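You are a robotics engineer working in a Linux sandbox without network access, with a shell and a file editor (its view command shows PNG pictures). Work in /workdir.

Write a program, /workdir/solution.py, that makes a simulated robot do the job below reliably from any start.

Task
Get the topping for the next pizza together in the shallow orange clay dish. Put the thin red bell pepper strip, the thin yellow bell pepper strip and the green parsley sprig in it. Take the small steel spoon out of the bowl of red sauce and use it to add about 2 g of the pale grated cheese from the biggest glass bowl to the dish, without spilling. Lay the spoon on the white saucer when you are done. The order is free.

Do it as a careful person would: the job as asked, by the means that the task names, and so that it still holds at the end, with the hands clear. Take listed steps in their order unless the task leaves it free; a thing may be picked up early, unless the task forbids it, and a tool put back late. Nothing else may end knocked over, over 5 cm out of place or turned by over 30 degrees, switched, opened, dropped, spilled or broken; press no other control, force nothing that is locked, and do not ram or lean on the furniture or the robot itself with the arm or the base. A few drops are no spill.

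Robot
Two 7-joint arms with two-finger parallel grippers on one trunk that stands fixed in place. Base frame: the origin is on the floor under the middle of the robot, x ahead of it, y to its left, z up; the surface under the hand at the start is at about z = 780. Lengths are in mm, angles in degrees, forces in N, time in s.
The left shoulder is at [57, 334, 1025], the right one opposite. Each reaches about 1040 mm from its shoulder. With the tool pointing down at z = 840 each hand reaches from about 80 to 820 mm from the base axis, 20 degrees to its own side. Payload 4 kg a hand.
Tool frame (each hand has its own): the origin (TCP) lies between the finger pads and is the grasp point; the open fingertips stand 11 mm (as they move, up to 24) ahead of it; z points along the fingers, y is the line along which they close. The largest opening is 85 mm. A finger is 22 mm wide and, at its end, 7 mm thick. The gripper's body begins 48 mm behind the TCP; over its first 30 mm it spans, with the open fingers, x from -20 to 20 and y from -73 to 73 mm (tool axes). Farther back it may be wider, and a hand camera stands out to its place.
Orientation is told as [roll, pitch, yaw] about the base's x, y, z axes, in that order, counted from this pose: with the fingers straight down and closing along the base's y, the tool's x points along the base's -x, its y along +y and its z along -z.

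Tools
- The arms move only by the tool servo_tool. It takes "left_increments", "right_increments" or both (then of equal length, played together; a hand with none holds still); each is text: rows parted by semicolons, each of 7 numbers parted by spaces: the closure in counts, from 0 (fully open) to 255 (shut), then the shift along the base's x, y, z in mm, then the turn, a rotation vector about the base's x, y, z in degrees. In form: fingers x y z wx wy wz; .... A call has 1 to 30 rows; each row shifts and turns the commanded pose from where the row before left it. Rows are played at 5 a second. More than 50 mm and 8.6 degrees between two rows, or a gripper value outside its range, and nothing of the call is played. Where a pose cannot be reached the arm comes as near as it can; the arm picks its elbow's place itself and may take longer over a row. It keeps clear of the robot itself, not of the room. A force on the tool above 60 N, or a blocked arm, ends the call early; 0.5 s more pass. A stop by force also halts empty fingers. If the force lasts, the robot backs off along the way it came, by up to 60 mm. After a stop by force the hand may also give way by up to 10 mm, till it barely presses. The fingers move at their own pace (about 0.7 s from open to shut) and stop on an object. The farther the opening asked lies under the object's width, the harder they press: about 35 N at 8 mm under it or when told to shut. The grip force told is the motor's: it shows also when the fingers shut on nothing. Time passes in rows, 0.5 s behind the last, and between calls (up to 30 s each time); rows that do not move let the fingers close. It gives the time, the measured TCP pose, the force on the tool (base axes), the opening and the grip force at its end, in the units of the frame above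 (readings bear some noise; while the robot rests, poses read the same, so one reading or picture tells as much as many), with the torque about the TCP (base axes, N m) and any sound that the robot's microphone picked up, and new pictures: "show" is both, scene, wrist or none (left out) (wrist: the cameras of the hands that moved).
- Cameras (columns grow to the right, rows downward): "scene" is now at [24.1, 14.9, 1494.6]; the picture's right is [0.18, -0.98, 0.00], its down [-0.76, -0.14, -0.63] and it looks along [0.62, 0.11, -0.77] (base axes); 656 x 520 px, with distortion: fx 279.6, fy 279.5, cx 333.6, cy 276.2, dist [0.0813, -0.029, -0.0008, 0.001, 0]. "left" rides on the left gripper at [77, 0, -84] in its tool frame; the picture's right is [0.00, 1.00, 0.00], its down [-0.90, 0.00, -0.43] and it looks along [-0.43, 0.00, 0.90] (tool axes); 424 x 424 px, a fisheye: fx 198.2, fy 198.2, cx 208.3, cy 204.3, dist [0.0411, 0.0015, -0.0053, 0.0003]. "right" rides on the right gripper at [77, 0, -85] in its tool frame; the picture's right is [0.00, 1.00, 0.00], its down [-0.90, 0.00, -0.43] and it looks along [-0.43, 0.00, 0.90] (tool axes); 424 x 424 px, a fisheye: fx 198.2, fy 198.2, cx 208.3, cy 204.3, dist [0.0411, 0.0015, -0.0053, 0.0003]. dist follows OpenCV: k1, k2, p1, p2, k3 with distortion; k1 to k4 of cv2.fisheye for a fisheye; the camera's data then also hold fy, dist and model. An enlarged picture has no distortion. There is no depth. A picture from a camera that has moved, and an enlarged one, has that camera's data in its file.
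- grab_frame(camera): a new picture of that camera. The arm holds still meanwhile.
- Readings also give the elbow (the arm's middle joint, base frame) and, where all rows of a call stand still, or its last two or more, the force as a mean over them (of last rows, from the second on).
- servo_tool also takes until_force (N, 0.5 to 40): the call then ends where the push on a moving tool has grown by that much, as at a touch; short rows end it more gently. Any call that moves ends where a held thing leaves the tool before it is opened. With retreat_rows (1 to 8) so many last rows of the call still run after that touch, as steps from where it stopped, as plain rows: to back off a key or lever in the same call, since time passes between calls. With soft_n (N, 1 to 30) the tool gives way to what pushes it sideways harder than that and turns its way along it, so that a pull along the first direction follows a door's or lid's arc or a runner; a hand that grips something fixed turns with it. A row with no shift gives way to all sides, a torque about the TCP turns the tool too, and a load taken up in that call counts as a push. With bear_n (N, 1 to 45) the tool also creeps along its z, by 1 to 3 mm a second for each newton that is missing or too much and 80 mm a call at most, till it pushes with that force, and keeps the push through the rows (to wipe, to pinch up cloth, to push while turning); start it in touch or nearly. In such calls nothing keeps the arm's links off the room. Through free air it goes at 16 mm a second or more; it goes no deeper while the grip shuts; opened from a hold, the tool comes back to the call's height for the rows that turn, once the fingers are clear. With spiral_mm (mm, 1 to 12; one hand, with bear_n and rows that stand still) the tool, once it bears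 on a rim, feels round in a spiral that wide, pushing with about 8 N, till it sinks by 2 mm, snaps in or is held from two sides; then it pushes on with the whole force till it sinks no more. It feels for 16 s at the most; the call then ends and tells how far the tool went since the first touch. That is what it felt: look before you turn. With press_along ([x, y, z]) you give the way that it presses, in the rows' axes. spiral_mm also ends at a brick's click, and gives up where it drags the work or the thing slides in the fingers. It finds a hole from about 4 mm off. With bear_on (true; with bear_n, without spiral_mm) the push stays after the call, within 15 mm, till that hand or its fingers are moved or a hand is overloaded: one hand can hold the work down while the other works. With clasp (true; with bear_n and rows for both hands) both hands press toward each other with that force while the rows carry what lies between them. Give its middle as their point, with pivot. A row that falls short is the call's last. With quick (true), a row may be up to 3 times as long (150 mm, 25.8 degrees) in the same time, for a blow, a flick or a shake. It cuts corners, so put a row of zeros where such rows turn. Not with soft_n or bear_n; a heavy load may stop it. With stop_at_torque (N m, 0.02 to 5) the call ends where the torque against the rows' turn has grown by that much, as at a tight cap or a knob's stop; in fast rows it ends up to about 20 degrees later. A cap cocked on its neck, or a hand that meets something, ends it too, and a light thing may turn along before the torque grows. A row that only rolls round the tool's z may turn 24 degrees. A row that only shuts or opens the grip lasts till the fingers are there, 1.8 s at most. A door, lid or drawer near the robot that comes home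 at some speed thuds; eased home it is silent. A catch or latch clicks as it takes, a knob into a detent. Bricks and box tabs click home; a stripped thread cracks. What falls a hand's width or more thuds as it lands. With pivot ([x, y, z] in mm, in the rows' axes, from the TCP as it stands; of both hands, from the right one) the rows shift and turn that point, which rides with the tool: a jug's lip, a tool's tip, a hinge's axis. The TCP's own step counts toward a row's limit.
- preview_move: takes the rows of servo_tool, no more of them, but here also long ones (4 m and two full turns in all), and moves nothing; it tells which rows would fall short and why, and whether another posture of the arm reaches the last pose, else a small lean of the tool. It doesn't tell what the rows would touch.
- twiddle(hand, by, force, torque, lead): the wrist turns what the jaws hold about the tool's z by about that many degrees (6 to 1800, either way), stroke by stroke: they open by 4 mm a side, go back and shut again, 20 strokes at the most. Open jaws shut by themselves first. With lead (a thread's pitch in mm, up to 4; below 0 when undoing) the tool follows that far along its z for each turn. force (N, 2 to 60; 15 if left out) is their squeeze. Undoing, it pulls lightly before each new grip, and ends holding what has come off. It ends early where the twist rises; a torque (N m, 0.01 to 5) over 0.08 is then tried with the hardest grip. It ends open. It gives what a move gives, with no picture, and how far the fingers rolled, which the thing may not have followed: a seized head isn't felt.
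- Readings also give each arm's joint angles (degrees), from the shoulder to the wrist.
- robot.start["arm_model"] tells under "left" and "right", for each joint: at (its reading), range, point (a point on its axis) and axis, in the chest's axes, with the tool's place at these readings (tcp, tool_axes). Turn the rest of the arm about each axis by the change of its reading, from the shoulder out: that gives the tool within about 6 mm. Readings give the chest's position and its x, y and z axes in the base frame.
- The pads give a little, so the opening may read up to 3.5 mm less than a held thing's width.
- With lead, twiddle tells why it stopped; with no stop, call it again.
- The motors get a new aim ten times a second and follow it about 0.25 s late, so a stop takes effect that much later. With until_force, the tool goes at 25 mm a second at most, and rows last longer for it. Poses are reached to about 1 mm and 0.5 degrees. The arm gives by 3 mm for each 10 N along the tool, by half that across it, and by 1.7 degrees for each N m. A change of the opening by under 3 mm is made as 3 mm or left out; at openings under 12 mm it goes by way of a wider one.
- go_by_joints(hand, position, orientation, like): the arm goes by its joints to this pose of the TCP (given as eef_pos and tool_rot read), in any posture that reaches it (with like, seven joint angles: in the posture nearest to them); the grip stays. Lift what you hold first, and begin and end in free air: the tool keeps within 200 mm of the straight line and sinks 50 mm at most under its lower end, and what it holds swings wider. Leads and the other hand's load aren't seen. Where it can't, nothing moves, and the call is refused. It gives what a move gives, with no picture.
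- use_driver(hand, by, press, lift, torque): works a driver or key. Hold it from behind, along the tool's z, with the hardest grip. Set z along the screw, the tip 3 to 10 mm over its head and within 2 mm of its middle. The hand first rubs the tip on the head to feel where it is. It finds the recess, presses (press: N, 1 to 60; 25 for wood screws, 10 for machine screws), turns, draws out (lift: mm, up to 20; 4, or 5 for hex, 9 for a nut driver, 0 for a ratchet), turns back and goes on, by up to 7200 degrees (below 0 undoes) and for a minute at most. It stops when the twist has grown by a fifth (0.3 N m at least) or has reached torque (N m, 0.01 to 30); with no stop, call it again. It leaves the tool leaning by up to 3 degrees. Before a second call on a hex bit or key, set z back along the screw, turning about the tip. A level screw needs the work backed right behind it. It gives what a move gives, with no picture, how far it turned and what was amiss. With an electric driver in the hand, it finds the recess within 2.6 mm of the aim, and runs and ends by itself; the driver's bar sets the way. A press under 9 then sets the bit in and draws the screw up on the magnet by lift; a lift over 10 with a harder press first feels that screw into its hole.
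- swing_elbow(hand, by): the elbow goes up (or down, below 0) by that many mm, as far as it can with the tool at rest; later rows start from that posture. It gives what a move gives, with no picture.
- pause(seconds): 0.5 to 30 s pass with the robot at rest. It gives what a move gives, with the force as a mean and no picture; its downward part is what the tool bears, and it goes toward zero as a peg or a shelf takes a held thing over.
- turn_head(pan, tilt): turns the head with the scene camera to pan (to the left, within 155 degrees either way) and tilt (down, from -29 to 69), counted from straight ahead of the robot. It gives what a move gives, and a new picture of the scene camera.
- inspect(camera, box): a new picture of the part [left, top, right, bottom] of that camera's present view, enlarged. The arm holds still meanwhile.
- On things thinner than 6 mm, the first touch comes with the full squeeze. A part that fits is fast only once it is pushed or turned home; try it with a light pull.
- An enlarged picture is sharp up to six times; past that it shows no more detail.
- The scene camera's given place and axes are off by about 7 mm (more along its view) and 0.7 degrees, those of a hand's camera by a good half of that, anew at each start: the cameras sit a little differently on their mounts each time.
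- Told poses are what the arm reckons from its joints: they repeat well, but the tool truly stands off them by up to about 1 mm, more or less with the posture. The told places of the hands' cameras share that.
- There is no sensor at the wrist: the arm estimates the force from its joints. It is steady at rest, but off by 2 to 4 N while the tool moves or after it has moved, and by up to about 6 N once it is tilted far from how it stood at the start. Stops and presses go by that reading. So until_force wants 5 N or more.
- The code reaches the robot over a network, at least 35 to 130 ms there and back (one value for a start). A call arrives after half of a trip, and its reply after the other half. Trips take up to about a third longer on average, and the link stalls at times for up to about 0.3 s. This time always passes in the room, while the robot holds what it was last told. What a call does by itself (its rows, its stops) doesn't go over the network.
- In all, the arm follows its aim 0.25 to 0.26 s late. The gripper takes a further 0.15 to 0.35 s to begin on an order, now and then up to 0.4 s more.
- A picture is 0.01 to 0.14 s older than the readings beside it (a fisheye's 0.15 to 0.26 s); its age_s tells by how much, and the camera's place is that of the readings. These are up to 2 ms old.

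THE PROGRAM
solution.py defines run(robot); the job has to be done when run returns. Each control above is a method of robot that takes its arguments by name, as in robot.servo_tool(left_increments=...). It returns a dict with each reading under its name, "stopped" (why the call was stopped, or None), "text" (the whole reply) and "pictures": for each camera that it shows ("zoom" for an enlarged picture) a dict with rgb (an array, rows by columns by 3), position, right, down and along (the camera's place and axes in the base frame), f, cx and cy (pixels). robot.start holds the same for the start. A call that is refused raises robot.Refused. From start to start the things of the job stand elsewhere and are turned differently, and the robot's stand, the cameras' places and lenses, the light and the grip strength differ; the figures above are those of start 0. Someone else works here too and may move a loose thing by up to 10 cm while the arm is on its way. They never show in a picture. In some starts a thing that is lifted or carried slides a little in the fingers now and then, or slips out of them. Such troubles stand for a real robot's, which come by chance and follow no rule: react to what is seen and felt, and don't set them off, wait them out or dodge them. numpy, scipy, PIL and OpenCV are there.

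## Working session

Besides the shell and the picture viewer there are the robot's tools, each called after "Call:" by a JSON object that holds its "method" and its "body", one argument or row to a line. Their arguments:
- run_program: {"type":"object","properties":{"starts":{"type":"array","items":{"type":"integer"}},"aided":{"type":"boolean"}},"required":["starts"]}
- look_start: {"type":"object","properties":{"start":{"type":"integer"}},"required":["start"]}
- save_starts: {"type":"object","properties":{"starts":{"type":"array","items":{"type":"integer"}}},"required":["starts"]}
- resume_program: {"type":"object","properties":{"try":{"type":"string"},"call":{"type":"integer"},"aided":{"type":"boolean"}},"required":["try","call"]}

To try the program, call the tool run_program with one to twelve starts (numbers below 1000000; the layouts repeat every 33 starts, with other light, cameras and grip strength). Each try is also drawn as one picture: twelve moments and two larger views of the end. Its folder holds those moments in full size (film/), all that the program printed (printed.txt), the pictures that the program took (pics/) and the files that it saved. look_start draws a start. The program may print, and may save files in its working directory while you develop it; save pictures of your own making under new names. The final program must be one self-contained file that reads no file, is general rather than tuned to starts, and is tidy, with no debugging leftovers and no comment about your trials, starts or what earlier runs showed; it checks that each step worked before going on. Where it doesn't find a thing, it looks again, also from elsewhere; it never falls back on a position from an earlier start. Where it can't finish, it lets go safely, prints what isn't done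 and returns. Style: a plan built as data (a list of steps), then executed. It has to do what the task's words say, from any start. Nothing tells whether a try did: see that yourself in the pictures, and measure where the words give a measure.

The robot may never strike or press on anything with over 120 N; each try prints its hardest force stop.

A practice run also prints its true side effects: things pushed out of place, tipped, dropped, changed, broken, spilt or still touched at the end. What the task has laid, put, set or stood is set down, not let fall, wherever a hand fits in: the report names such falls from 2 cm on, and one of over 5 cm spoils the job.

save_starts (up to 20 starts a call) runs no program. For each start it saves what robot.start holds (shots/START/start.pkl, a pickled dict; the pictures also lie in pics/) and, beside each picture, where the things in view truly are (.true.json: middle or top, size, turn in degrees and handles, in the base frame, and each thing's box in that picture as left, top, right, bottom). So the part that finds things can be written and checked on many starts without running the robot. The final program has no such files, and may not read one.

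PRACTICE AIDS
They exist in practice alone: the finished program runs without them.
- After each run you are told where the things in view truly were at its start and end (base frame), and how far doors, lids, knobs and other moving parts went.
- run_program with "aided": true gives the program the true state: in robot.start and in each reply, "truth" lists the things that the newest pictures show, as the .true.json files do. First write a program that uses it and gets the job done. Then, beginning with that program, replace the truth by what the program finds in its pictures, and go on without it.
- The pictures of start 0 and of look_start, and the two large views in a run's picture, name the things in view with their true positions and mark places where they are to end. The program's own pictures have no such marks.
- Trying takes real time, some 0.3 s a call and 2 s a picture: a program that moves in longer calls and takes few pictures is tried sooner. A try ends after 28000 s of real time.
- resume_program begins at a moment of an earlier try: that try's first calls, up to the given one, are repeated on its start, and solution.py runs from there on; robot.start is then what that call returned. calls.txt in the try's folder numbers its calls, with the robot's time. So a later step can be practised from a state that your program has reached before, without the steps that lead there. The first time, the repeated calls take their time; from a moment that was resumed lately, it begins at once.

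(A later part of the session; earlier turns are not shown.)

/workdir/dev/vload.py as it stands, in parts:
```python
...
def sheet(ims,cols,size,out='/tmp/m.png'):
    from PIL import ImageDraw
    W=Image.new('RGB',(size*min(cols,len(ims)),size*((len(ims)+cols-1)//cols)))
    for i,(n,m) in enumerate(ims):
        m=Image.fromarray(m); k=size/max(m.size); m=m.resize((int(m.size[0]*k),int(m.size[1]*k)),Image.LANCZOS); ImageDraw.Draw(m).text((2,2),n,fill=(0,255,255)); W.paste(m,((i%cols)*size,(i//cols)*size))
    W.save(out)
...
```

```bash
cd /workdir && sed -n 420,820p solution.py
```

```text
    scale = (opening + PAD) / (right.mean() - left.mean())
    edge = FINGERTIP_EDGE + across * chart.offsets[rows[-1], 0, 0] + [0, (left.mean() + right.mean()) / 2, 0]
    shift = FINGERTIP_EDGE - scale * (edge - camera) - camera
    return shift if np.linalg.norm(shift) < 25 else None


@dataclass
class Sighting:
    place: np.ndarray
    azimuth: float
    fit: float
    spots: np.ndarray = None

    def breadth(self, direction):
        return np.ptp(self.spots @ direction)


def reddish(chart):
    return hued(chart, 10, 55) * chart.chroma / 34


def redder_than_clay(chart):
    return hued(chart, 10, 52) * (chart.red - 0.6 * chart.yellow) / 17


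def yellowish(chart):
    return hued(chart, 60, 113) * chart.chroma / 36


def yellower_than_clay(chart):
    return hued(chart, 65, 113) * (chart.yellow - chart.red) / 28


def greenish(chart):
    return hued(chart, 113, 160) * -chart.red / 18


@dataclass(eq=False)
class Morsel:
    """A small thing: the tints (over 1 where it shows) that tell it from table and dish, and its size."""
    name: str
    on_table: callable
    in_dish: callable
    length: float
    width: float
    height: float
    opening: float
    tender: bool = False
    red: bool = False

    def find(self, view, middle, reach, tint):
        """The patches of a tint near a point of the ground; one fits if it has the size and lies by itself."""
        chart = Chart(view, middle + UP * self.height / 2, reach + 25, 0.5)
        strength = (tint(chart) * chart.seen).astype(np.float32)
        tinted = strength > np.maximum(1, cv2.dilate(strength, np.ones((61, 61))) / 2)
        whole = cv2.morphologyEx(tinted.astype(np.uint8), cv2.MORPH_CLOSE, np.ones((7, 7)))
        crowd = cv2.boxFilter(whole.astype(np.float32), -1, (121, 121), normalize=False)
        _, labels, boxes, centres = cv2.connectedComponentsWithStats(whole)
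        sightings = []
        for label in np.flatnonzero(boxes[1:, cv2.CC_STAT_AREA] * chart.cell ** 2 > 30) + 1:
            spots = chart.points[labels == label]
            across, along = np.linalg.eigh(np.cov(spots.T[:2]))[1].T
            extent = np.percentile(spots[:, :2] @ np.c_[along, across], [1, 99], axis=0)
            place = at_height(np.c_[along, across] @ extent.mean(0), middle[2])
            misfit = np.log((np.ptp(extent, axis=0) + chart.cell) / [self.length, self.width + 1]) / [0.4, 0.55]
            alone = min(1, len(spots) / max(1, crowd[int(centres[label, 1]), int(centres[label, 0])]))
            if np.abs(place - middle).max() < reach:
                sightings.append(Sighting(place, bearing(along), alone * math.exp(-misfit @ misfit / 2), spots))
        return sightings


def make_morsels():
    return (Morsel("red pepper strip", reddish, redder_than_clay, length=23, width=6, height=5, opening=24, red=True),
            Morsel("yellow pepper strip", yellowish, yellower_than_clay, length=32, width=6, height=5, opening=27),
            Morsel("parsley sprig", greenish, greenish, length=19, width=16, height=8, opening=32, tender=True))


HANDLE_PITCH = 24.0
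HANDLE_END_HEIGHT = 830.0
HANDLE_END_RADIUS = 63.0
SHRED_AREA = 46.0
DISH_FLOOR_RADIUS = 42.0

# The handle is held by its faces, at 36 degrees to the fingers: the spoon's axes and bowl in the tool frame.
SPOON_IN_HAND = turn_by([0, -54, 0]) @ turn_by([-90, 0, 0])
SPOON_BOWL = np.array([42.8, -7.5, 75.6])
SPOON_TIP = 17.0


def spoon_axes(azimuth, pitch, roll=0.0):
    """x runs from the handle's end down toward the spoon's bowl, which opens toward z."""
    return turn_by(UP * azimuth) @ turn_by([0, pitch, 0]) @ turn_by([roll, 0, 0])


def find_handle(view, guesses, reach):
    """The end of a handle that sticks out of a bowl: a grey stripe near one of the guesses."""
    best = None
    for guess in guesses:
        chart = Chart(view, guess.place, reach + 32, 0.5, spoon_axes(guess.azimuth, HANDLE_PITCH))
        grey = chart.blurred(0.3 * chart.light - chart.red - 0.5 * chart.yellow, 0.5)
        stripe = ramp(grey - np.maximum(np.roll(grey, 13, 1), np.roll(grey, -13, 1)), 0, 12) * chart.seen
        along, across = np.mgrid[-60:61, -12:13] * chart.cell
        weight = np.exp(-(across / 2.5) ** 2) * np.where(along < 0, -1.0 * (along > -6), 1 + (along < 6))
        fit = cv2.filter2D(stripe.astype(np.float32), -1, weight / weight[weight > 0].sum())
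        fit[np.abs(chart.offsets).max(-1) > reach] = 0
        if best is None or fit.max() > best.fit:
            sight = chart.points[peak(fit)] - view.camera.position
            end = view.camera.position + sight * (HANDLE_END_HEIGHT - view.camera.position[2]) / sight[2]
            best = Sighting(end, guess.azimuth, fit.max())
    return best


def measure_slide(view, tool):
    """How far the held spoon's red tip stands beyond its place in a fresh grip."""
    chart = Chart(view, tool.to_base(SPOON_BOWL), 40, 0.5, tool.axes @ SPOON_IN_HAND[:, (0, 2, 1)])
    red = (hued(chart, 15, 48) * ramp(chart.chroma, 24, 36) > 0.5) & (np.abs(chart.offsets[..., 1]) < 10)
    _, labels, boxes, _ = cv2.connectedComponentsWithStats(red.astype(np.uint8))
    if len(boxes) < 2 or boxes[1:, cv2.CC_STAT_AREA].max() * chart.cell ** 2 < 40:
        return None
    return chart.offsets[labels == boxes[1:, cv2.CC_STAT_AREA].argmax() + 1][:, 0].max() - SPOON_TIP


def contrast_to_clay(view, dish):
    """A chart of the dish, and how the colour at each of its points differs from the bare clay's."""
    chart = Chart(view, dish.bottom + 2 * UP, 70, 0.33)
    lab = chart.blurred(chart.lab, 0.4)
    clay = cv2.medianBlur(np.clip(lab * 2 + 20, 0, 255).astype(np.uint8), 151) / 2 - 10
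    return chart, (lab - clay) * (np.linalg.norm(chart.offsets, axis=-1, keepdims=True) < 64)


def shows_dark_strip(view, dish):
    """A red strip with its flesh up has the clay's hue, and shows only as a darker bar."""
    chart, contrast = contrast_to_clay(view, dish)
    darker = np.clip(contrast @ [-0.7, 1, 0], -12, 12).astype(np.float32)
    offsets = np.moveaxis(np.mgrid[-30:31, -30:31], 0, -1) * chart.cell
    bars = ((np.abs(offsets @ turn_by(UP * azimuth)[:2, :2]) < (9, 2)).all(-1) for azimuth in range(0, 180, 15))
    return max(cv2.filter2D(darker, -1, bar / bar.sum()).max() for bar in bars) > 7.5


def find_bare_spot(view, dish, morsel):
    """Where, from the dish's middle, and which way round a thing has most room on the bare floor."""
    chart, contrast = contrast_to_clay(view, dish)
    radii = np.linalg.norm(chart.offsets, axis=-1)
    bare = (np.linalg.norm(chart.blurred(contrast, 0.7), axis=-1) < 10) & (radii < DISH_FLOOR_RADIUS)
    gaps = cv2.distanceTransform(bare.astype(np.uint8), cv2.DIST_L2, 5) * chart.cell - morsel.width / 2
    spots = []
    for azimuth in range(0, 180, 15):
        axes = turn_by(UP * azimuth)[:2, :2]
        spine = np.outer(np.linspace(-0.5, 0.5, 7), axes[:, 0]) * (morsel.length - morsel.width) / chart.cell
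        room = np.min([np.roll(gaps, shift, (0, 1)) for shift in spine.round().astype(int)], axis=0)
        finger_reach = np.linalg.norm(np.abs(chart.offsets @ axes) + (11, morsel.width / 2 + 12), axis=-1)
        merit = np.minimum(room, 5) - np.maximum(finger_reach - DISH_FLOOR_RADIUS - 2, 0) / 2 - radii / 20
        spots.append(Sighting(at_height(chart.offsets[peak(merit)], 0), azimuth, merit.max()))
    return max(spots, key=lambda spot: spot.fit)


def count_shreds(view, dish):
    """How many shreds of cheese lie in the dish, by the pale patches on the clay."""
    chart, contrast = contrast_to_clay(view, dish)
    paler = contrast @ [0.5, -1, -0.5]
    pale = paler > np.maximum(20, cv2.dilate(paler, np.ones((15, 15))) / 2)
    areas = cv2.connectedComponentsWithStats(pale.astype(np.uint8))[2][1:, cv2.CC_STAT_AREA] * chart.cell ** 2
    return int(np.round(areas / SHRED_AREA + 0.1).sum())


def gauge_load(empty, loaded, bowl):
    """About how many shreds lie on the spoon's bowl, from views of it clean and after scooping."""
    before, after = (Chart(view, bowl, 45, 0.5) for view in (empty, loaded))
    sauce = before.blurred((hued(before, 20, 55) * ramp(before.chroma, 40, 50)).astype(np.float32), 8)
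    sauce[np.abs(before.offsets).max(-1) > 18] = 0
    near = np.linalg.norm(before.offsets - before.offsets[peak(sauce)], axis=-1) < 26
    was_pale, is_pale = ((chart.light > 60) & (chart.red < 12) for chart in (before, after))
    new = near & is_pale & ~cv2.dilate(was_pale.astype(np.uint8), np.ones((3, 3))).astype(bool)
    area = cv2.morphologyEx(new.astype(np.uint8), cv2.MORPH_OPEN, np.ones((4, 4))).sum() * after.cell ** 2
    return round(area / SHRED_AREA + (area / 190) ** 2)


def shows_spoon(view, saucer):
    """Whether the spoon's bowl, red with sauce, lies well inside the saucer."""
    chart = Chart(view, saucer.bottom, saucer.radius)
    inside = np.linalg.norm(chart.offsets, axis=-1) < saucer.radius - 15
    return (hued(chart, 15, 60) * (chart.red > 12) * inside).sum() * chart.cell ** 2 > 300


# ---------------------------------------------------------------- the workplace

FINGERTIP = np.array([0.0, 0.0, 24.2])


class Workplace:
    """The arms, the cameras and the vessels on the table."""

    def __init__(self, robot):
        self.link = Link(robot)
        self.arms = self.left, self.right = Arm(self.link, "left"), Arm(self.link, "right")
        self.vessels = self.dish, self.saucer, self.cheese, self.sauce = make_vessels()
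        self.balances = {camera: white_balance(View(picture)) for camera, picture in robot.start["pictures"].items()}
        self.camera_shifts = {camera: np.zeros(3) for camera in self.balances}
        self.overview = None

    def _take(self, control, arm, **arguments):
        camera = arm.side if arm else "scene"
        picture, = self.link.call(control, camera=camera, **arguments)["pictures"].values()
        picture = dict(picture, rgb=cv2.LUT(picture["rgb"], self.balances[camera]))
        shift = self.camera_shifts[camera]
        return View(picture, arm.pose.axes @ shift if arm else shift)

    def view(self, arm=None):
        """A new picture from this arm's camera, or else from the head's."""
        return self._take("grab_frame", arm)

    def closeup(self, point, radius, arm=None):
        view = self.view(arm) if arm else self.overview
        size = np.array(view.picture["rgb"].shape[1::-1])
        half = view.picture["f"] * radius / np.linalg.norm(point - view.camera.position) * size / size[1]
        box = np.clip(view.project(point) + np.outer([-1, 1], half), 0, size)
        return self._take("inspect", arm, box=box.astype(int).ravel().tolist())

    def park(self, arm):
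        """Draws the hand back and takes it out of the head's sight of the table."""
        pose = arm.pose
        rest = Pose(np.array([420, 520 * arm.sign, 1050]), pose.axes if arm.holds else tool_axes(-120 * arm.sign))
        if pose.position[2] < 950:
            clear = pose.shifted(45 * (UP if arm.holds else -pose.axes[:, 2]))
            for waypoint in (clear, clear.shifted(0.1 * (arm.shoulder - clear.position)).at_height(960)):
                with suppress(Setback):
                    arm.move(waypoint)
            if arm.pose.position[2] < 900:
                raise Setback(f"the {arm.side} hand does not come up")
        if np.linalg.norm(pose.position - rest.position) > 10:
            with suppress(Setback):
                arm.move(rest)
        if not arm.holds:
            arm.settle_at(rest)

    def park_both(self):
        for arm in self.arms:
            self.park(arm)

    def sweep(self):
        """Views of the table from the free hands, each with the point that it looks down on."""
        for arm in self.arms:
            for x, y in ((400, 380), (580, 380), (580, 120), (400, 120)):
                if not arm.holds:
                    arm.set_opening(85)
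                    lookout = Pose(np.array([x, y * arm.sign, 990]), tool_axes(-90 * arm.sign))
                    arm.move(arm.pose.at_height(990), lookout)
                    view = self.view(arm)
                    yield view, at_height(view.camera.position, TABLE)
            self.park(arm)

    def survey(self):
        """Finds all vessels; those that the head misses are sought with the hands' cameras."""
        self.park_both()
        self.link.call("turn_head", pan=0, tilt=55)
        self.overview = self.view()
        missing = [vessel for vessel in self.vessels if not vessel.spot(self.overview, np.array([560, 0]), 620)]
        if missing:
            for view, middle in self.sweep():
                missing = [vessel for vessel in missing if not vessel.spot(view, middle, 200)]
        if missing:
            raise Setback(f"the {missing[0].name} is not to be seen")

    def look_at(self, vessel, arm=None):
        """Finds a vessel near its last place; tells by how far that was off."""
        last = vessel.place
        if not (vessel.spot(self.view(arm), last, 130) or arm and vessel.spot(self.view(), last, 130)):
            raise Setback(f"the {vessel.name} is not where it was")
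        return distance(vessel.place, last)

    def approach(self, vessel, go, arm=None):
        """Goes to a vessel and looks at it from there; goes anew if it stands elsewhere by then."""
        for _ in range(4):
            go()
            if self.look_at(vessel, arm) < 15:
                return
        raise Setback(f"the {vessel.name} does not keep its place")

    def has_moved(self, vessel):
        """Whether the head plainly sees a vessel elsewhere, though a hand may hide a part of it."""
        place, fit = vessel.find(self.view(), vessel.place, 130)
        return fit > VESSEL_FIT and distance(place, vessel.place) > 22

    def pointing_at(self, arm, point, along=None):
        """A pose with the fingertips at a point, their faces along an azimuth, as upright as the reach allows."""
        azimuth = bearing(point - arm.shoulder)
        roll = 0 if along is None else (azimuth - along + 90) % 180 - 90
        for lean in (0, 8, 16, 24, 32):
            tips = point + 13 * math.sin(math.radians(lean)) * UP
            pose = Pose.placing(FINGERTIP, tips, tool_axes(azimuth, lean, roll))
            if arm.room([pose.at_height(950), pose]) > 12:
                break
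        return pose

    def calibrate(self, arm):
        """Learns where the hand's camera sits, and by the dish how far the head's is off."""
        def hover():
            above = self.pointing_at(arm, at_height(self.dish.place, 900))
            arm.move(above.shifted(20 * UP), above)

        arm.set_opening(15)
        self.approach(self.dish, hover, arm)
        azimuth = bearing(self.dish.place - arm.shoulder)
        arm.move(self.pointing_at(arm, at_height(self.dish.place, 860) + 45 * heading(azimuth)))
        self.camera_shifts[arm.side] = np.zeros(3)
        shift = find_camera_shift(self.closeup(arm.pose.to_base(FINGERTIP_EDGE), 26, arm), arm.pose, arm.width)
        if shift is None:
            raise Setback("the fingertips do not show against the dish")
        self.camera_shifts[arm.side] = shift
        self.approach(self.dish, hover, arm)
        by_hand = self.dish.place
        self.park(arm)
        if self.look_at(self.dish) > 45:
            raise Setback("the cameras disagree about the dish")
        self.camera_shifts["scene"] += by_hand - self.dish.place
        self.survey()

    def look_into(self, vessel):
        """An enlarged picture of a vessel from the head."""
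        self.look_at(vessel)
        return self.closeup(vessel.bottom, 100)


# ---------------------------------------------------------------- spoon and cheese

SHRED_GRAMS = 0.128
SHREDS_SLACK = 2
POUR_THROW = 15.0
# With the spoon level the wrist is low, and has to stay in front of the stove.
WRIST_LIMIT = 610.0

HANDLE_FIT = 0.6
HANDLE_GRIP = np.array([7.0, 0.0, 24.2])
HANDLE_OVERLAP = 18.0

# Paths of the spoon's bowl: distance past a vessel's middle, height over its floor, pitch and roll.
OVER_CHEESE = [(0, 102, 0, 0)]
PEER_AT_CHEESE = [(-45, 67, 35, 35)]
DIP = [(-1, 40, 45, 0), (-1, 25, 45, 0)]
DIG = [(-1, 14, 45, 0), (5, 3, 42, 0), (13, 0, 35, 0)]
SCOOP = [(21, 1, 28, 0), (22, 10, 24, 0), (18, 21, 20, 0)]
RAISE = [(0, 29, 14, 0), (0, 45, 7, 0)]
SHAKE_OFF = [(5, 45, 7, 3), (-5, 45, 7, -3), (5, 45, 7, 3), (-5, 45, 7, -3), (0, 52, 6, 0)]
TIP_BACK = [(0, 50, 8, 0), (0, 25, 25, 30), (0, 22, 30, 80), (0, 50, 30, 60)]
OVER_DISH = [(0, 112, 0, 0)]
SINK = [(0, 63, 15, 10), (0, 43, 20, 20)]
POUR = [(0, 33, 22, 30), (0, 27, 22, 45), (0, 27, 18, 80)]
LEAVE_DISH = [(0, 55, 25, 60), (0, 115, 10, 10)]
PEER_AT_SAUCER = [(-50, 106, 30, 45)]
LOWER = [(18, 56, 14, 45), (18, 19, 14, 45)]
LAY = [(18, 8, 14, 45)]


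class Spoon:
    """Takes the spoon, doses the cheese with it and lays it down."""

    def __init__(self, work, arm):
        self.work, self.arm = work, arm
        self.loaded = False
        self.scoops = self.pours = 0
        self.extra_depth = self.seen_slide = 0.0
        self.azimuth = self.shown_at = self.clean_view = None

    @property
    def slide(self):
        """How far the spoon has slid out of the fingers: as last seen, or as felt by its thinning handle."""
        return min(16, max(self.seen_slide, (2.75 - self.arm.width) * 12))

    @property
    def bowl(self):
        return SPOON_BOWL + self.slide * SPOON_IN_HAND[:, 0]

    def _poses(self, origin, azimuth, path):
        return [Pose.placing(self.bowl, origin + ahead * heading(azimuth) + height * UP,
                             spoon_axes(azimuth, pitch - 1, roll) @ SPOON_IN_HAND.T)
                for ahead, height, pitch, roll in path]

    def _follow(self, origin, azimuth, path, **pace):
        if not self.arm.holds:
            raise Setback("the spoon is not in the hand")
        self.arm.move(*self._poses(origin, azimuth, path), pivot=self.bowl, **pace)

    def _easiest_azimuth(self, origin, path):
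        def merit(azimuth):
            poses = self._poses(origin, azimuth, path)
            farthest = max(pose.to_base(WRIST)[0] for pose in poses)
            return self.arm.room(poses) - max(0, farthest - WRIST_LIMIT) / 2

        return max(range(-65, -14, 5), key=merit)

    def _close(self):
        self.arm.grip(0)
        self.seen_slide = 0.0
        if not (self.arm.holds and self.arm.width < 4):
            self.arm.grip(15)
            raise Setback("the fingers did not close on the flat of the handle")

    def _seek_handle(self):
        """Seeks the handle all round the sauce bowl: with the head, and if need be with the other hand."""
        work, sauce = self.work, self.work.sauce
        view = work.look_into(sauce)
```

```bash
cd /workdir && sed -n 820,1200p solution.py
```

```text
        view = work.look_into(sauce)
        middle = at_height(sauce.place, HANDLE_END_HEIGHT)
        guesses = [Sighting(middle - HANDLE_END_RADIUS * heading(way), way, 0) for way in range(-180, 180, 6)]
        handle = find_handle(view, guesses, 12)
        if handle.fit < HANDLE_FIT:
            other, = (arm for arm in work.arms if arm is not self.arm)
            other.move(work.pointing_at(other, middle + 110 * UP - 50 * heading(bearing(middle - other.shoulder))))
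            handle = find_handle(work.closeup(middle, 100, other), guesses, 12)
            work.park(other)
        return handle

    def take(self):
        work, arm = self.work, self.arm
        if arm.holds:
            return
        handle = self._seek_handle()
        arm.set_opening(15)
        for gap in (110, 45, 25):
            if handle.fit < HANDLE_FIT:
                raise Setback("the spoon's handle is not to be seen")
            axes = spoon_axes(handle.azimuth, HANDLE_PITCH, 45)
            grasp = Pose.placing(HANDLE_GRIP, handle.place + HANDLE_OVERLAP * axes[:, 0], axes @ SPOON_IN_HAND.T)
            before = grasp.shifted(-gap * grasp.axes[:, 2])
            if gap == 110:
                arm.move(before.at_height(960), before)
            else:
                arm.move(before, step=15)
            if gap > 25:
                guesses = [Sighting(handle.place, handle.azimuth + turn, 0) for turn in range(-8, 9, 2)]
                handle = find_handle(work.closeup(handle.place, 20 + gap * 0.65, arm), guesses, 20)
        if arm.feel(grasp, step=5, force=8):
            raise Setback("the fingers met something before the handle")
        self._close()
        self.loaded = False
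        arm.move(grasp.shifted(30 * UP), grasp.shifted(70 * UP), step=7)
        if not arm.holds:
            raise Setback("the spoon did not come along")

    def _renew_grip(self):
        """While the spoon's bowl rests in the cheese, takes the handle farther down again."""
        advance = (self.slide + 1) * self.arm.pose.axes @ SPOON_IN_HAND[:, 0]
        self.arm.grip(12)
        self.arm.move(self.arm.pose.shifted(advance), step=4)
        self._close()

    def _show_empty(self):
        """Holds the empty spoon over the cheese; the first picture of it there serves to gauge its loads."""
        cheese = self.work.cheese
        if self.clean_view is None or distance(cheese.place, self.shown_at) > 20:
            self.azimuth = self._easiest_azimuth(cheese.bottom, OVER_CHEESE + DIG + RAISE)
            self.clean_view = None
        self._follow(cheese.bottom, self.azimuth, OVER_CHEESE)
        if self.clean_view is None:
            self.shown_at = self.arm.pose.to_base(self.bowl)
            self.clean_view = self.work.closeup(self.shown_at, 90)

    def _scoop(self, wanted):
        """Takes up about so many shreds; tells how many it got, or None if the bowl was moved meanwhile."""
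        work, cheese, azimuth = self.work, self.work.cheese, self.azimuth
        work.approach(cheese, lambda: self._follow(cheese.bottom, azimuth, PEER_AT_CHEESE), self.arm)
        view = work.closeup(self.arm.pose.to_base(self.bowl), 45, self.arm)
        self.seen_slide = measure_slide(view, self.arm.pose) or 0.0
        depth = np.clip(0.8 * wanted - 2.5 + self.extra_depth, -3, 7)
        spot = cheese.bottom - depth * UP + (0, 10, -10)[self.scoops % 3] * heading(azimuth + 90)
        self.scoops += 1
        self._follow(spot, azimuth, DIP)
        if work.has_moved(cheese):
            return None
        self.loaded = True
        self._follow(spot, azimuth, DIG, step=6, turn=3)
        if self.slide > 4:
            self._renew_grip()
        self._follow(spot, azimuth, SCOOP, step=6, turn=3)
        self._follow(cheese.bottom, azimuth, RAISE, step=6, turn=3)
        self._follow(cheese.bottom, azimuth, SHAKE_OFF, step=12)
        self._follow(cheese.bottom, azimuth, OVER_CHEESE, step=12, turn=3)
        if distance(cheese.place, self.shown_at) > 20:
            return None
        self._follow(self.shown_at, azimuth, [(0, 0, 0, 0)], step=6)
        load = gauge_load(self.clean_view, work.closeup(self.shown_at, 90), self.shown_at)
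        self.extra_depth += np.clip(0.35 * (wanted - load), -2, 1.5)
        return load

    def _pour(self):
        """Tips the load out low over the dish, each time at another spot."""
        dish = self.work.dish
        azimuth = self._easiest_azimuth(dish.bottom, OVER_DISH + SINK + POUR)
        aside = 22 * heading(137 * self.pours) - POUR_THROW * heading(azimuth - 55)
        self.work.approach(dish, lambda: self._follow(dish.bottom + aside, azimuth, OVER_DISH, step=15, turn=3))
        self._follow(dish.bottom + aside, azimuth, SINK, step=10, turn=5)
        if self.work.has_moved(dish):
            self._follow(dish.bottom + aside, azimuth, OVER_DISH, step=10, turn=5)
            return
        self._follow(dish.bottom + aside, azimuth, POUR, step=10, turn=5)
        self.loaded = False
        self.pours += 1
        self._follow(dish.bottom + aside, azimuth, LEAVE_DISH)

    def _tip_back(self):
        if self.loaded:
            surface, path = self.work.cheese.bottom, OVER_CHEESE + TIP_BACK
            self._follow(surface, self._easiest_azimuth(surface, path), path, step=15, turn=6)
            self.loaded = False

    def add_cheese(self, grams):
        work = self.work
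        self.take()
        for _ in range(14):
            self._tip_back()
            self._show_empty()
            missing = round(grams / SHRED_GRAMS) - count_shreds(work.look_into(work.dish), work.dish)
            if missing <= SHREDS_SLACK:
                return
            load = self._scoop(min(missing, 8))
            if load and load <= missing + SHREDS_SLACK:
                self._pour()
        raise Setback("the right amount of cheese did not come together")

    def set_down(self):
        """Lowers the spoon at the saucer's place and lets it go."""
        arm, floor = self.arm, self.work.saucer.bottom
        if not arm.holds:
            return
        azimuth = self._easiest_azimuth(floor, PEER_AT_SAUCER + LAY)
        self._follow(floor, azimuth, PEER_AT_SAUCER + LOWER, step=20)
        arm.feel(*self._poses(floor, azimuth, LAY))
        if self.work.has_moved(self.work.saucer):
            raise Setback("the saucer was moved")
        arm.grip(14)
        arm.move(arm.pose.shifted(-30 * arm.pose.axes[:, 2]), step=6)
        self.work.park(arm)

    def lay_on_saucer(self):
        work, saucer = self.work, self.work.saucer
        if self.arm.holds or not shows_spoon(work.look_into(saucer), saucer):
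            self.take()
            self._tip_back()
            azimuth = self._easiest_azimuth(saucer.bottom, PEER_AT_SAUCER + LAY)
            work.approach(saucer, lambda: self._follow(saucer.bottom, azimuth, PEER_AT_SAUCER), self.arm)
            self.set_down()
            if not shows_spoon(work.look_into(saucer), saucer):
                raise Setback("the spoon does not show on the saucer")


# ---------------------------------------------------------------- pepper strips and parsley

CARRY_HEIGHT = 823.0
STRIP_GRIP = 3.5
# A tender thing is gripped this far under its breadth: more would dent it, and with much less
# the jaws drive on to the opening asked with their full force.
TENDER_SQUEEZE = 4.9
# As they close, the fingertips swing down by this share of their opening.
TIP_SWING = 0.04
# Outline of one finger: half its breadth, its thickness beyond the pad's face, and the height over its tip.
FINGER_OUTLINE = ((11, 7, 0), (11, 10, 13), (11, 13, 26), (14, 20, 38), (18, 36, 53), (18, 50, 70))
LINE_OF_SIGHT = (35, 0, -28)


class Gatherer:
    """Brings one small thing from the table to the dish."""

    def __init__(self, work, morsel):
        self.work, self.morsel = work, morsel
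        self.lifted = False

    def _sightings(self, reach, *looks):
        """What may be the thing on the open table, the best first; a look is a view and its middle."""
        def tint(chart):
            return self.morsel.on_table(chart) * ~self.work.dish.hides(chart.view, chart.points)

        taken = [(vessel.place, vessel.radius - 8) for vessel in self.work.vessels]
        if self.morsel.red:
            taken.append((self.work.sauce.place, self.work.sauce.radius + 15))
        seen = [sighting for view, middle in looks for sighting in self.morsel.find(view, middle, reach, tint)]
        likely = []
        for sighting in sorted(seen, key=lambda sighting: -sighting.fit):
            if sighting.fit > 0.4 and all(distance(sighting.place, place) > radius for place, radius in taken):
                likely.append(sighting)
                taken.append((sighting.place, 15))
        return likely

    def _candidates(self):
        """Seeks the thing first with the head, then with the hands."""
        tiles = [np.array([500, y, TABLE]) for y in (270, 0, -270)]
        yield from self._sightings(220, *((self.work.closeup(tile, 215), tile) for tile in tiles))[:3]
        for look in self.work.sweep():
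            yield from self._sightings(180, look)[:1]

    def _clearance(self, grasp, *more_points):
        """The least gap between a vessel and the open fingers, or more points of the tool frame."""
        points = grasp.to_base([*more_points] + [
            FINGERTIP + (x, side * (self.morsel.opening / 2 + thickness), -height)
            for breadth, thickness, height in FINGER_OUTLINE for side in (1, -1) for x in (-breadth, 0, breadth)])
        return min(np.maximum(distance(points, vessel.place) - vessel.radius, points[:, 2] - vessel.rim).min()
                   for vessel in self.work.vessels)

    def _best_grasp(self, sighting, arms):
        """The arm and pose with most room that close across a strip, or along a bunch, which then won't tip."""
        def merit(option):
            arm, grasp, twist = option
            return (min(arm.room([grasp.at_height(900), grasp]), 25)
                    + 2 * min(self._clearance(grasp), 8) + min(self._clearance(grasp, LINE_OF_SIGHT), 8)
                    - 0.3 * abs(twist) - np.linalg.norm(turn_between(arm.pose.axes, grasp.axes)) / 60)

        if self.morsel.length > 2 * self.morsel.width:
            azimuth, twists = sighting.azimuth, range(-30, 31, 15)
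        else:
            azimuth, twists = sighting.azimuth + 90, range(-80, 81, 20)
        return max(((arm, Pose.placing(FINGERTIP, sighting.place, tool_axes(azimuth + twist + flip)), twist)
                    for arm in arms for twist in twists for flip in (0, 180)), key=merit)[:2]

    def _hover(self, sighting):
        """Comes down over a candidate, looking again on the way; gives the arm and its grasp, or None."""
        arm, grasp = self._best_grasp(sighting, [arm for arm in self.work.arms if not arm.holds])
        for other in self.work.arms:
            if other is not arm:
                self.work.park(other)
        arm.set_opening(self.morsel.opening)
        close = False
        for _ in range(5):
            if close:
                arm.move(grasp.at_height(875), grasp.at_height(845))
            else:
                arm.move(arm.pose.at_height(max(arm.pose.position[2], 900)), grasp.at_height(900), grasp.at_height(875))
            seen = self._sightings(130, (self.work.view(arm), sighting.place))
            if not seen:
                break
            moved, sighting = distance(seen[0].place, sighting.place), seen[0]
            if close and moved < 8:
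                return arm, Pose.placing(FINGERTIP, sighting.place, grasp.axes)
            close = moved < 25 and not close
            grasp = self._best_grasp(sighting, [arm])[1]
        self.work.park(arm)
        return None

    def _breadth(self, arm):
        """How broad the thing is between the open fingers."""
        tips = at_height(arm.pose.position, TABLE)
        seen = self._sightings(9, (self.work.closeup(tips, 26, arm), tips))
        if not seen:
            raise Setback("it does not lie between the fingers")
        return seen[0].breadth(arm.pose.axes[:, 1])

    def _come_down(self, arm, grasp):
        """Brings the fingertips just over the thing; a vessel in their way is eased aside."""
        nearest = min(self.work.vessels, key=lambda vessel: distance(grasp.position, vessel.place) - vessel.radius)
        away = heading(bearing(grasp.position - nearest.place))
        detour = next((shift for shift in range(0, 36, 3) if self._clearance(grasp.shifted(shift * away)) > 2), 36)
        low = grasp.shifted(10 * UP)
        arm.move(low.shifted(detour * away).at_height(840))
        if arm.feel(low.shifted(detour * away), step=5, force=8):
            raise Setback("the fingers met something above the table")
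        if detour:
            arm.feel(low.shifted(-6 * away), step=3, force=12)
            arm.move(low, step=3)

    def _pick_up(self, arm, grasp):
        self._come_down(arm, grasp)
        arm.feel(grasp.shifted(-6 * UP))
        arm.adjust(arm.pose.shifted(TIP_SWING * self.morsel.opening * UP))
        arm.grip(self._breadth(arm) - TENDER_SQUEEZE if self.morsel.tender else STRIP_GRIP)
        if self.morsel.tender and arm.squeeze < 6:
            arm.grip(max(arm.width - TENDER_SQUEEZE, self.morsel.height - 0.5))
        if not arm.holds:
            arm.grip(self.morsel.opening)
            raise Setback("the fingers closed on nothing")

    def _way(self, arm, start, goal):
        """A low way with one bend that keeps over the table and off the bowls and the saucer."""
        low, high = sorted((start[0], goal[0]))
        bends = np.mgrid[min(low, 400):high + 1:10, -460:461:10, CARRY_HEIGHT:CARRY_HEIGHT + 1].reshape(3, -1).T
        bends = bends[distance(bends, arm.shoulder) < max(700, *distance([start, goal], arm.shoulder))]
        shares = np.linspace(0, 1, 40)[:, None, None]
        ways = np.concatenate([end + shares * (bends - end) for end in (start, goal)])
        gaps = np.min([distance(ways, vessel.place) - vessel.radius
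                       for vessel in self.work.vessels if vessel is not self.work.dish], axis=(0, 1))
        best = np.argmin(distance(bends, start) + distance(bends, goal) + 30 * np.maximum(0, 40 - gaps))
        height = CARRY_HEIGHT if gaps[best] > 22 else self.work.cheese.rim + 12
        return [at_height(point, height) for point in (start, bends[best], goal)]

    def _carry(self, arm, spot):
        start, *onward = self._way(arm, arm.pose.to_base(FINGERTIP), self.work.dish.place + spot.place)
        arm.move(Pose.placing(FINGERTIP, start, arm.pose.axes), step=10)
        if not arm.holds:
            raise Setback("it did not come along")
        bend, goal = self.work.pointing_at(arm, onward[0]), self.work.pointing_at(arm, onward[1], spot.azimuth)
        arm.move(bend, goal, step=25, pivot=FINGERTIP)

    def _set_down(self, arm, pose):
        arm.feel(pose, step=4)
        arm.grip(arm.width + 10)
        arm.move(arm.pose.at_height(880), step=15)

    def _shows_clearly(self, view):
        dish = self.work.dish
        return any(sighting.fit > 0.35 and distance(sighting.place, dish.place) < dish.radius - 15
                   for sighting in self.morsel.find(view, dish.bottom, dish.radius, self.morsel.in_dish))

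    def _shows_faintly(self, view):
        return self.morsel.red and shows_dark_strip(view, self.work.dish)

    def gather(self):
        work, dish = self.work, self.work.dish
        work.survey()
        view = work.look_into(dish)
        if self.lifted and self._shows_clearly(view):
            return
        spot = find_bare_spot(view, dish, self.morsel)
        arm, grasp = next(filter(None, map(self._hover, self._candidates())), (None, None))
        if arm is None:
            if self.lifted and self._shows_faintly(view):
                return
            raise Setback("it is not to be seen")
        self._pick_up(arm, grasp)
        self.lifted = True
        try:
            work.approach(dish, lambda: self._carry(arm, spot), arm)
            pose = work.pointing_at(arm, dish.bottom + spot.place + 7 * UP, spot.azimuth)
            arm.move(pose.shifted(20 * UP), step=15)
        except Setback:
            if arm.holds:
                self._set_down(arm, arm.pose.at_height(grasp.position[2] + 3))
            raise
        self._set_down(arm, pose)
        work.park(arm)
        view = work.look_into(dish)
        if not (self._shows_clearly(view) or self._shows_faintly(view)):
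            raise Setback("it does not show in the dish")


# ---------------------------------------------------------------- the plan

@dataclass
class Step:
    """An action checks its own outcome and raises a Setback if that is amiss."""
    task: str
    action: callable
    tries: int = 4
    vital: bool = False
    give_up: callable = None


def make_plan(work, spoon):
    gatherers = [Gatherer(work, morsel) for morsel in make_morsels()]
    return [
        Step("find the vessels", work.survey, vital=True),
        Step("calibrate the right hand's camera", lambda: work.calibrate(work.right), vital=True),
        Step("calibrate the left hand's camera", lambda: work.calibrate(work.left), vital=True),
        Step("take the spoon out of the sauce", spoon.take),
        Step("add about 2 g of cheese to the dish", lambda: spoon.add_cheese(grams=2)),
        Step("lay the spoon on the saucer", spoon.lay_on_saucer, give_up=spoon.set_down),
        *(Step(f"put the {gatherer.morsel.name} in the dish", gatherer.gather, tries=7) for gatherer in gatherers),
    ]


def carry_out(step, work):
    """Tries a step, after each setback from a fresh look at the table; tells whether it is done."""
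    for attempt in range(step.tries):
        try:
            if attempt:
                work.survey()
            step.action()
            return True
        except Setback as setback:
            print(f"Setback in '{step.task}': {setback}")
    with suppress(Setback):
        if step.give_up:
            step.give_up()
        work.park_both()
    return False


def run(robot):
    work = Workplace(robot)
    spoon = Spoon(work, work.left)
    undone, stuck = [], False
    for step in make_plan(work, spoon):
        if stuck or not carry_out(step, work):
            undone.append(step.task)
            stuck = stuck or step.vital
    print("Not done: " + "; ".join(undone) if undone else "The topping is in the dish and the spoon on the saucer.")
```

```bash
cd /workdir && cat > fin2.py <<'EOF'
"""fin2.py rundirs: last zoom (the dish at the end), enlarged"""
import sys
exec(open('/workdir/dev/vload.py').read())
ims=[]
for r in sys.argv[2:]:
    z=sorted(glob.glob(r+'/pics/*_zoom.png'))[-1]
    im=np.array(Image.open(z).convert('RGB')); h,w=im.shape[:2]
    k=int(h*.33)
    ims.append((r.split('/')[-1],np.ascontiguousarray(im[h//2-k:h//2+k,w//2-k:w//2+k])))
sheet(ims,3,520,sys.argv[1])
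EOF
python fin2.py /tmp/a.png runs/058_start2{0,1,2,3,4,5}; python fin2.py /tmp/b.png runs/058_start2{6,7,8,9} runs/058_start3{0,1}; cmp solution.py runs/058_start20/solution.py && echo same
```

```text
same
```

View /tmp/a.png

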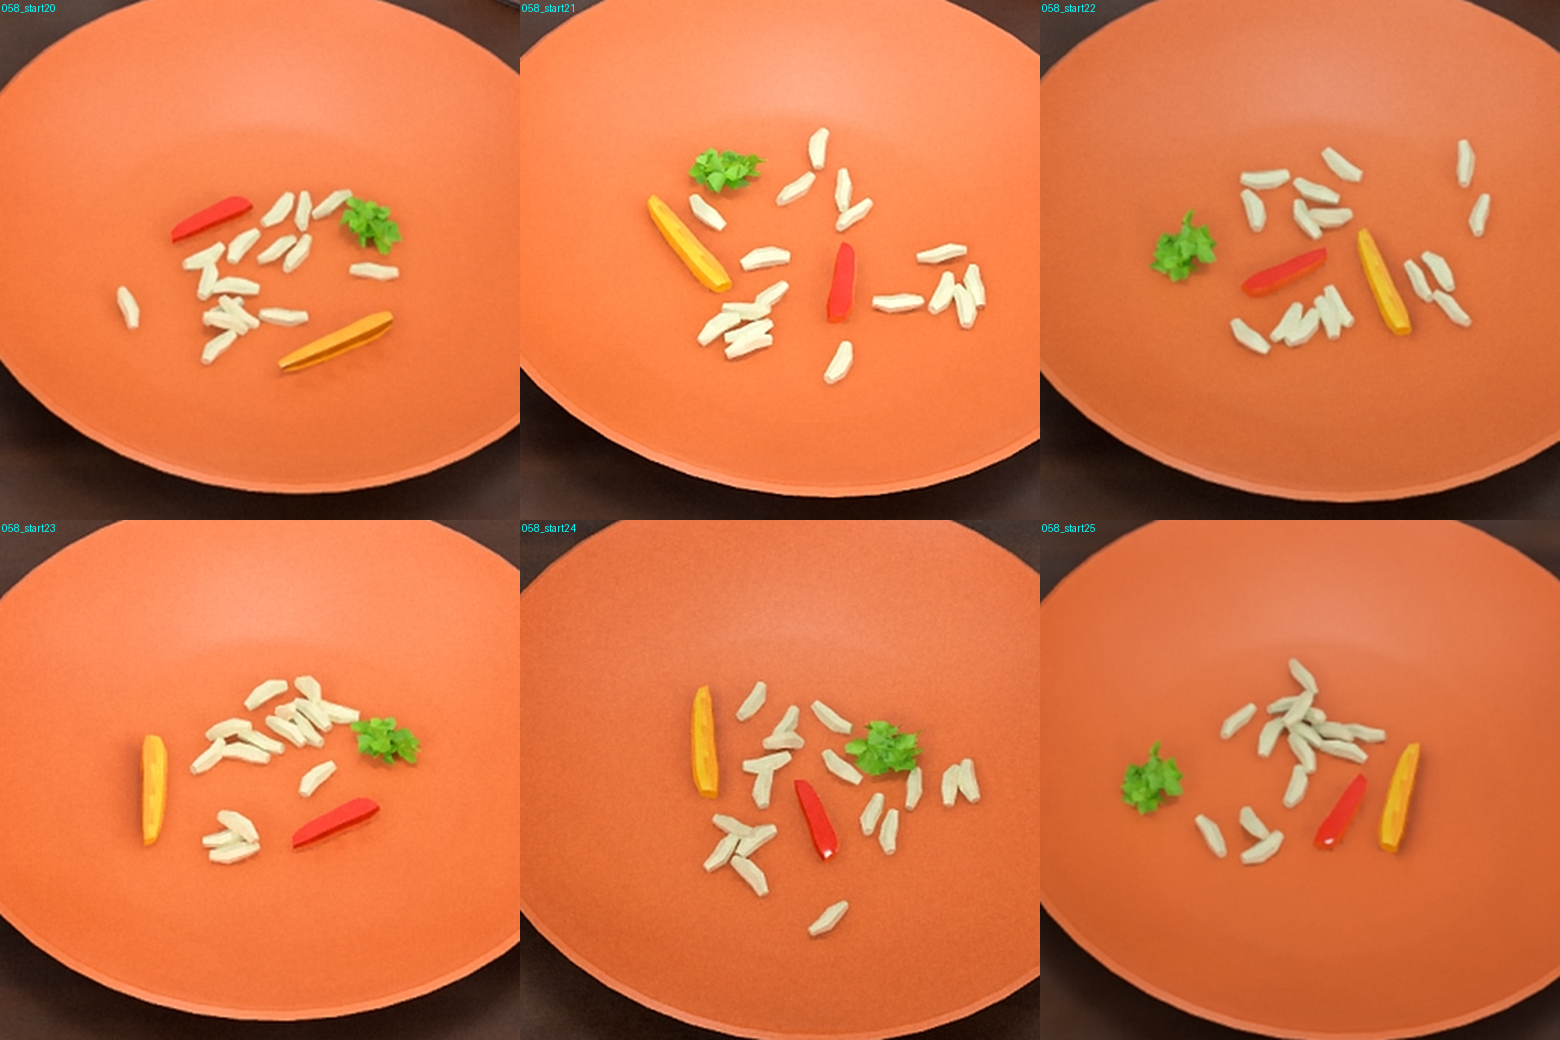

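View /tmp/b.png

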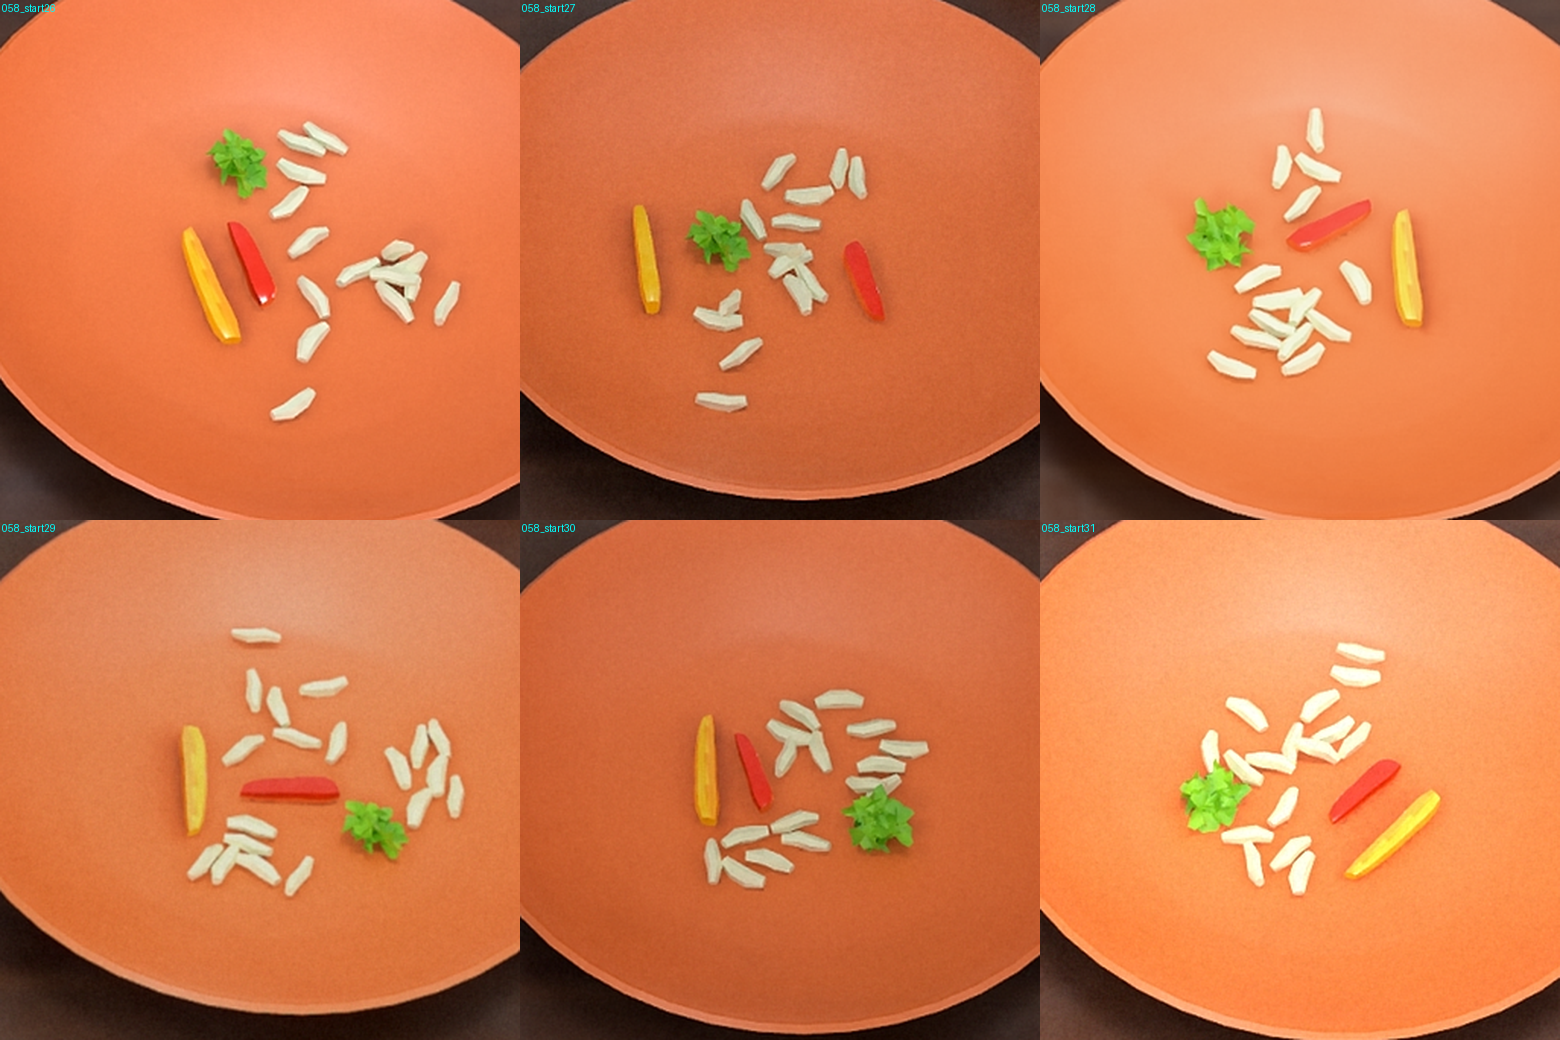

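```bash
cd /workdir && python - <<'EOF'
from PIL import Image, ImageDraw
import glob
im=Image.open('runs/058_start20/film.png'); print(im.size)
print(Image.open(sorted(glob.glob('runs/058_start20/film/*.png'))[-1]).size)
EOF
```

```text
(1280, 1000)
(640, 400)
```

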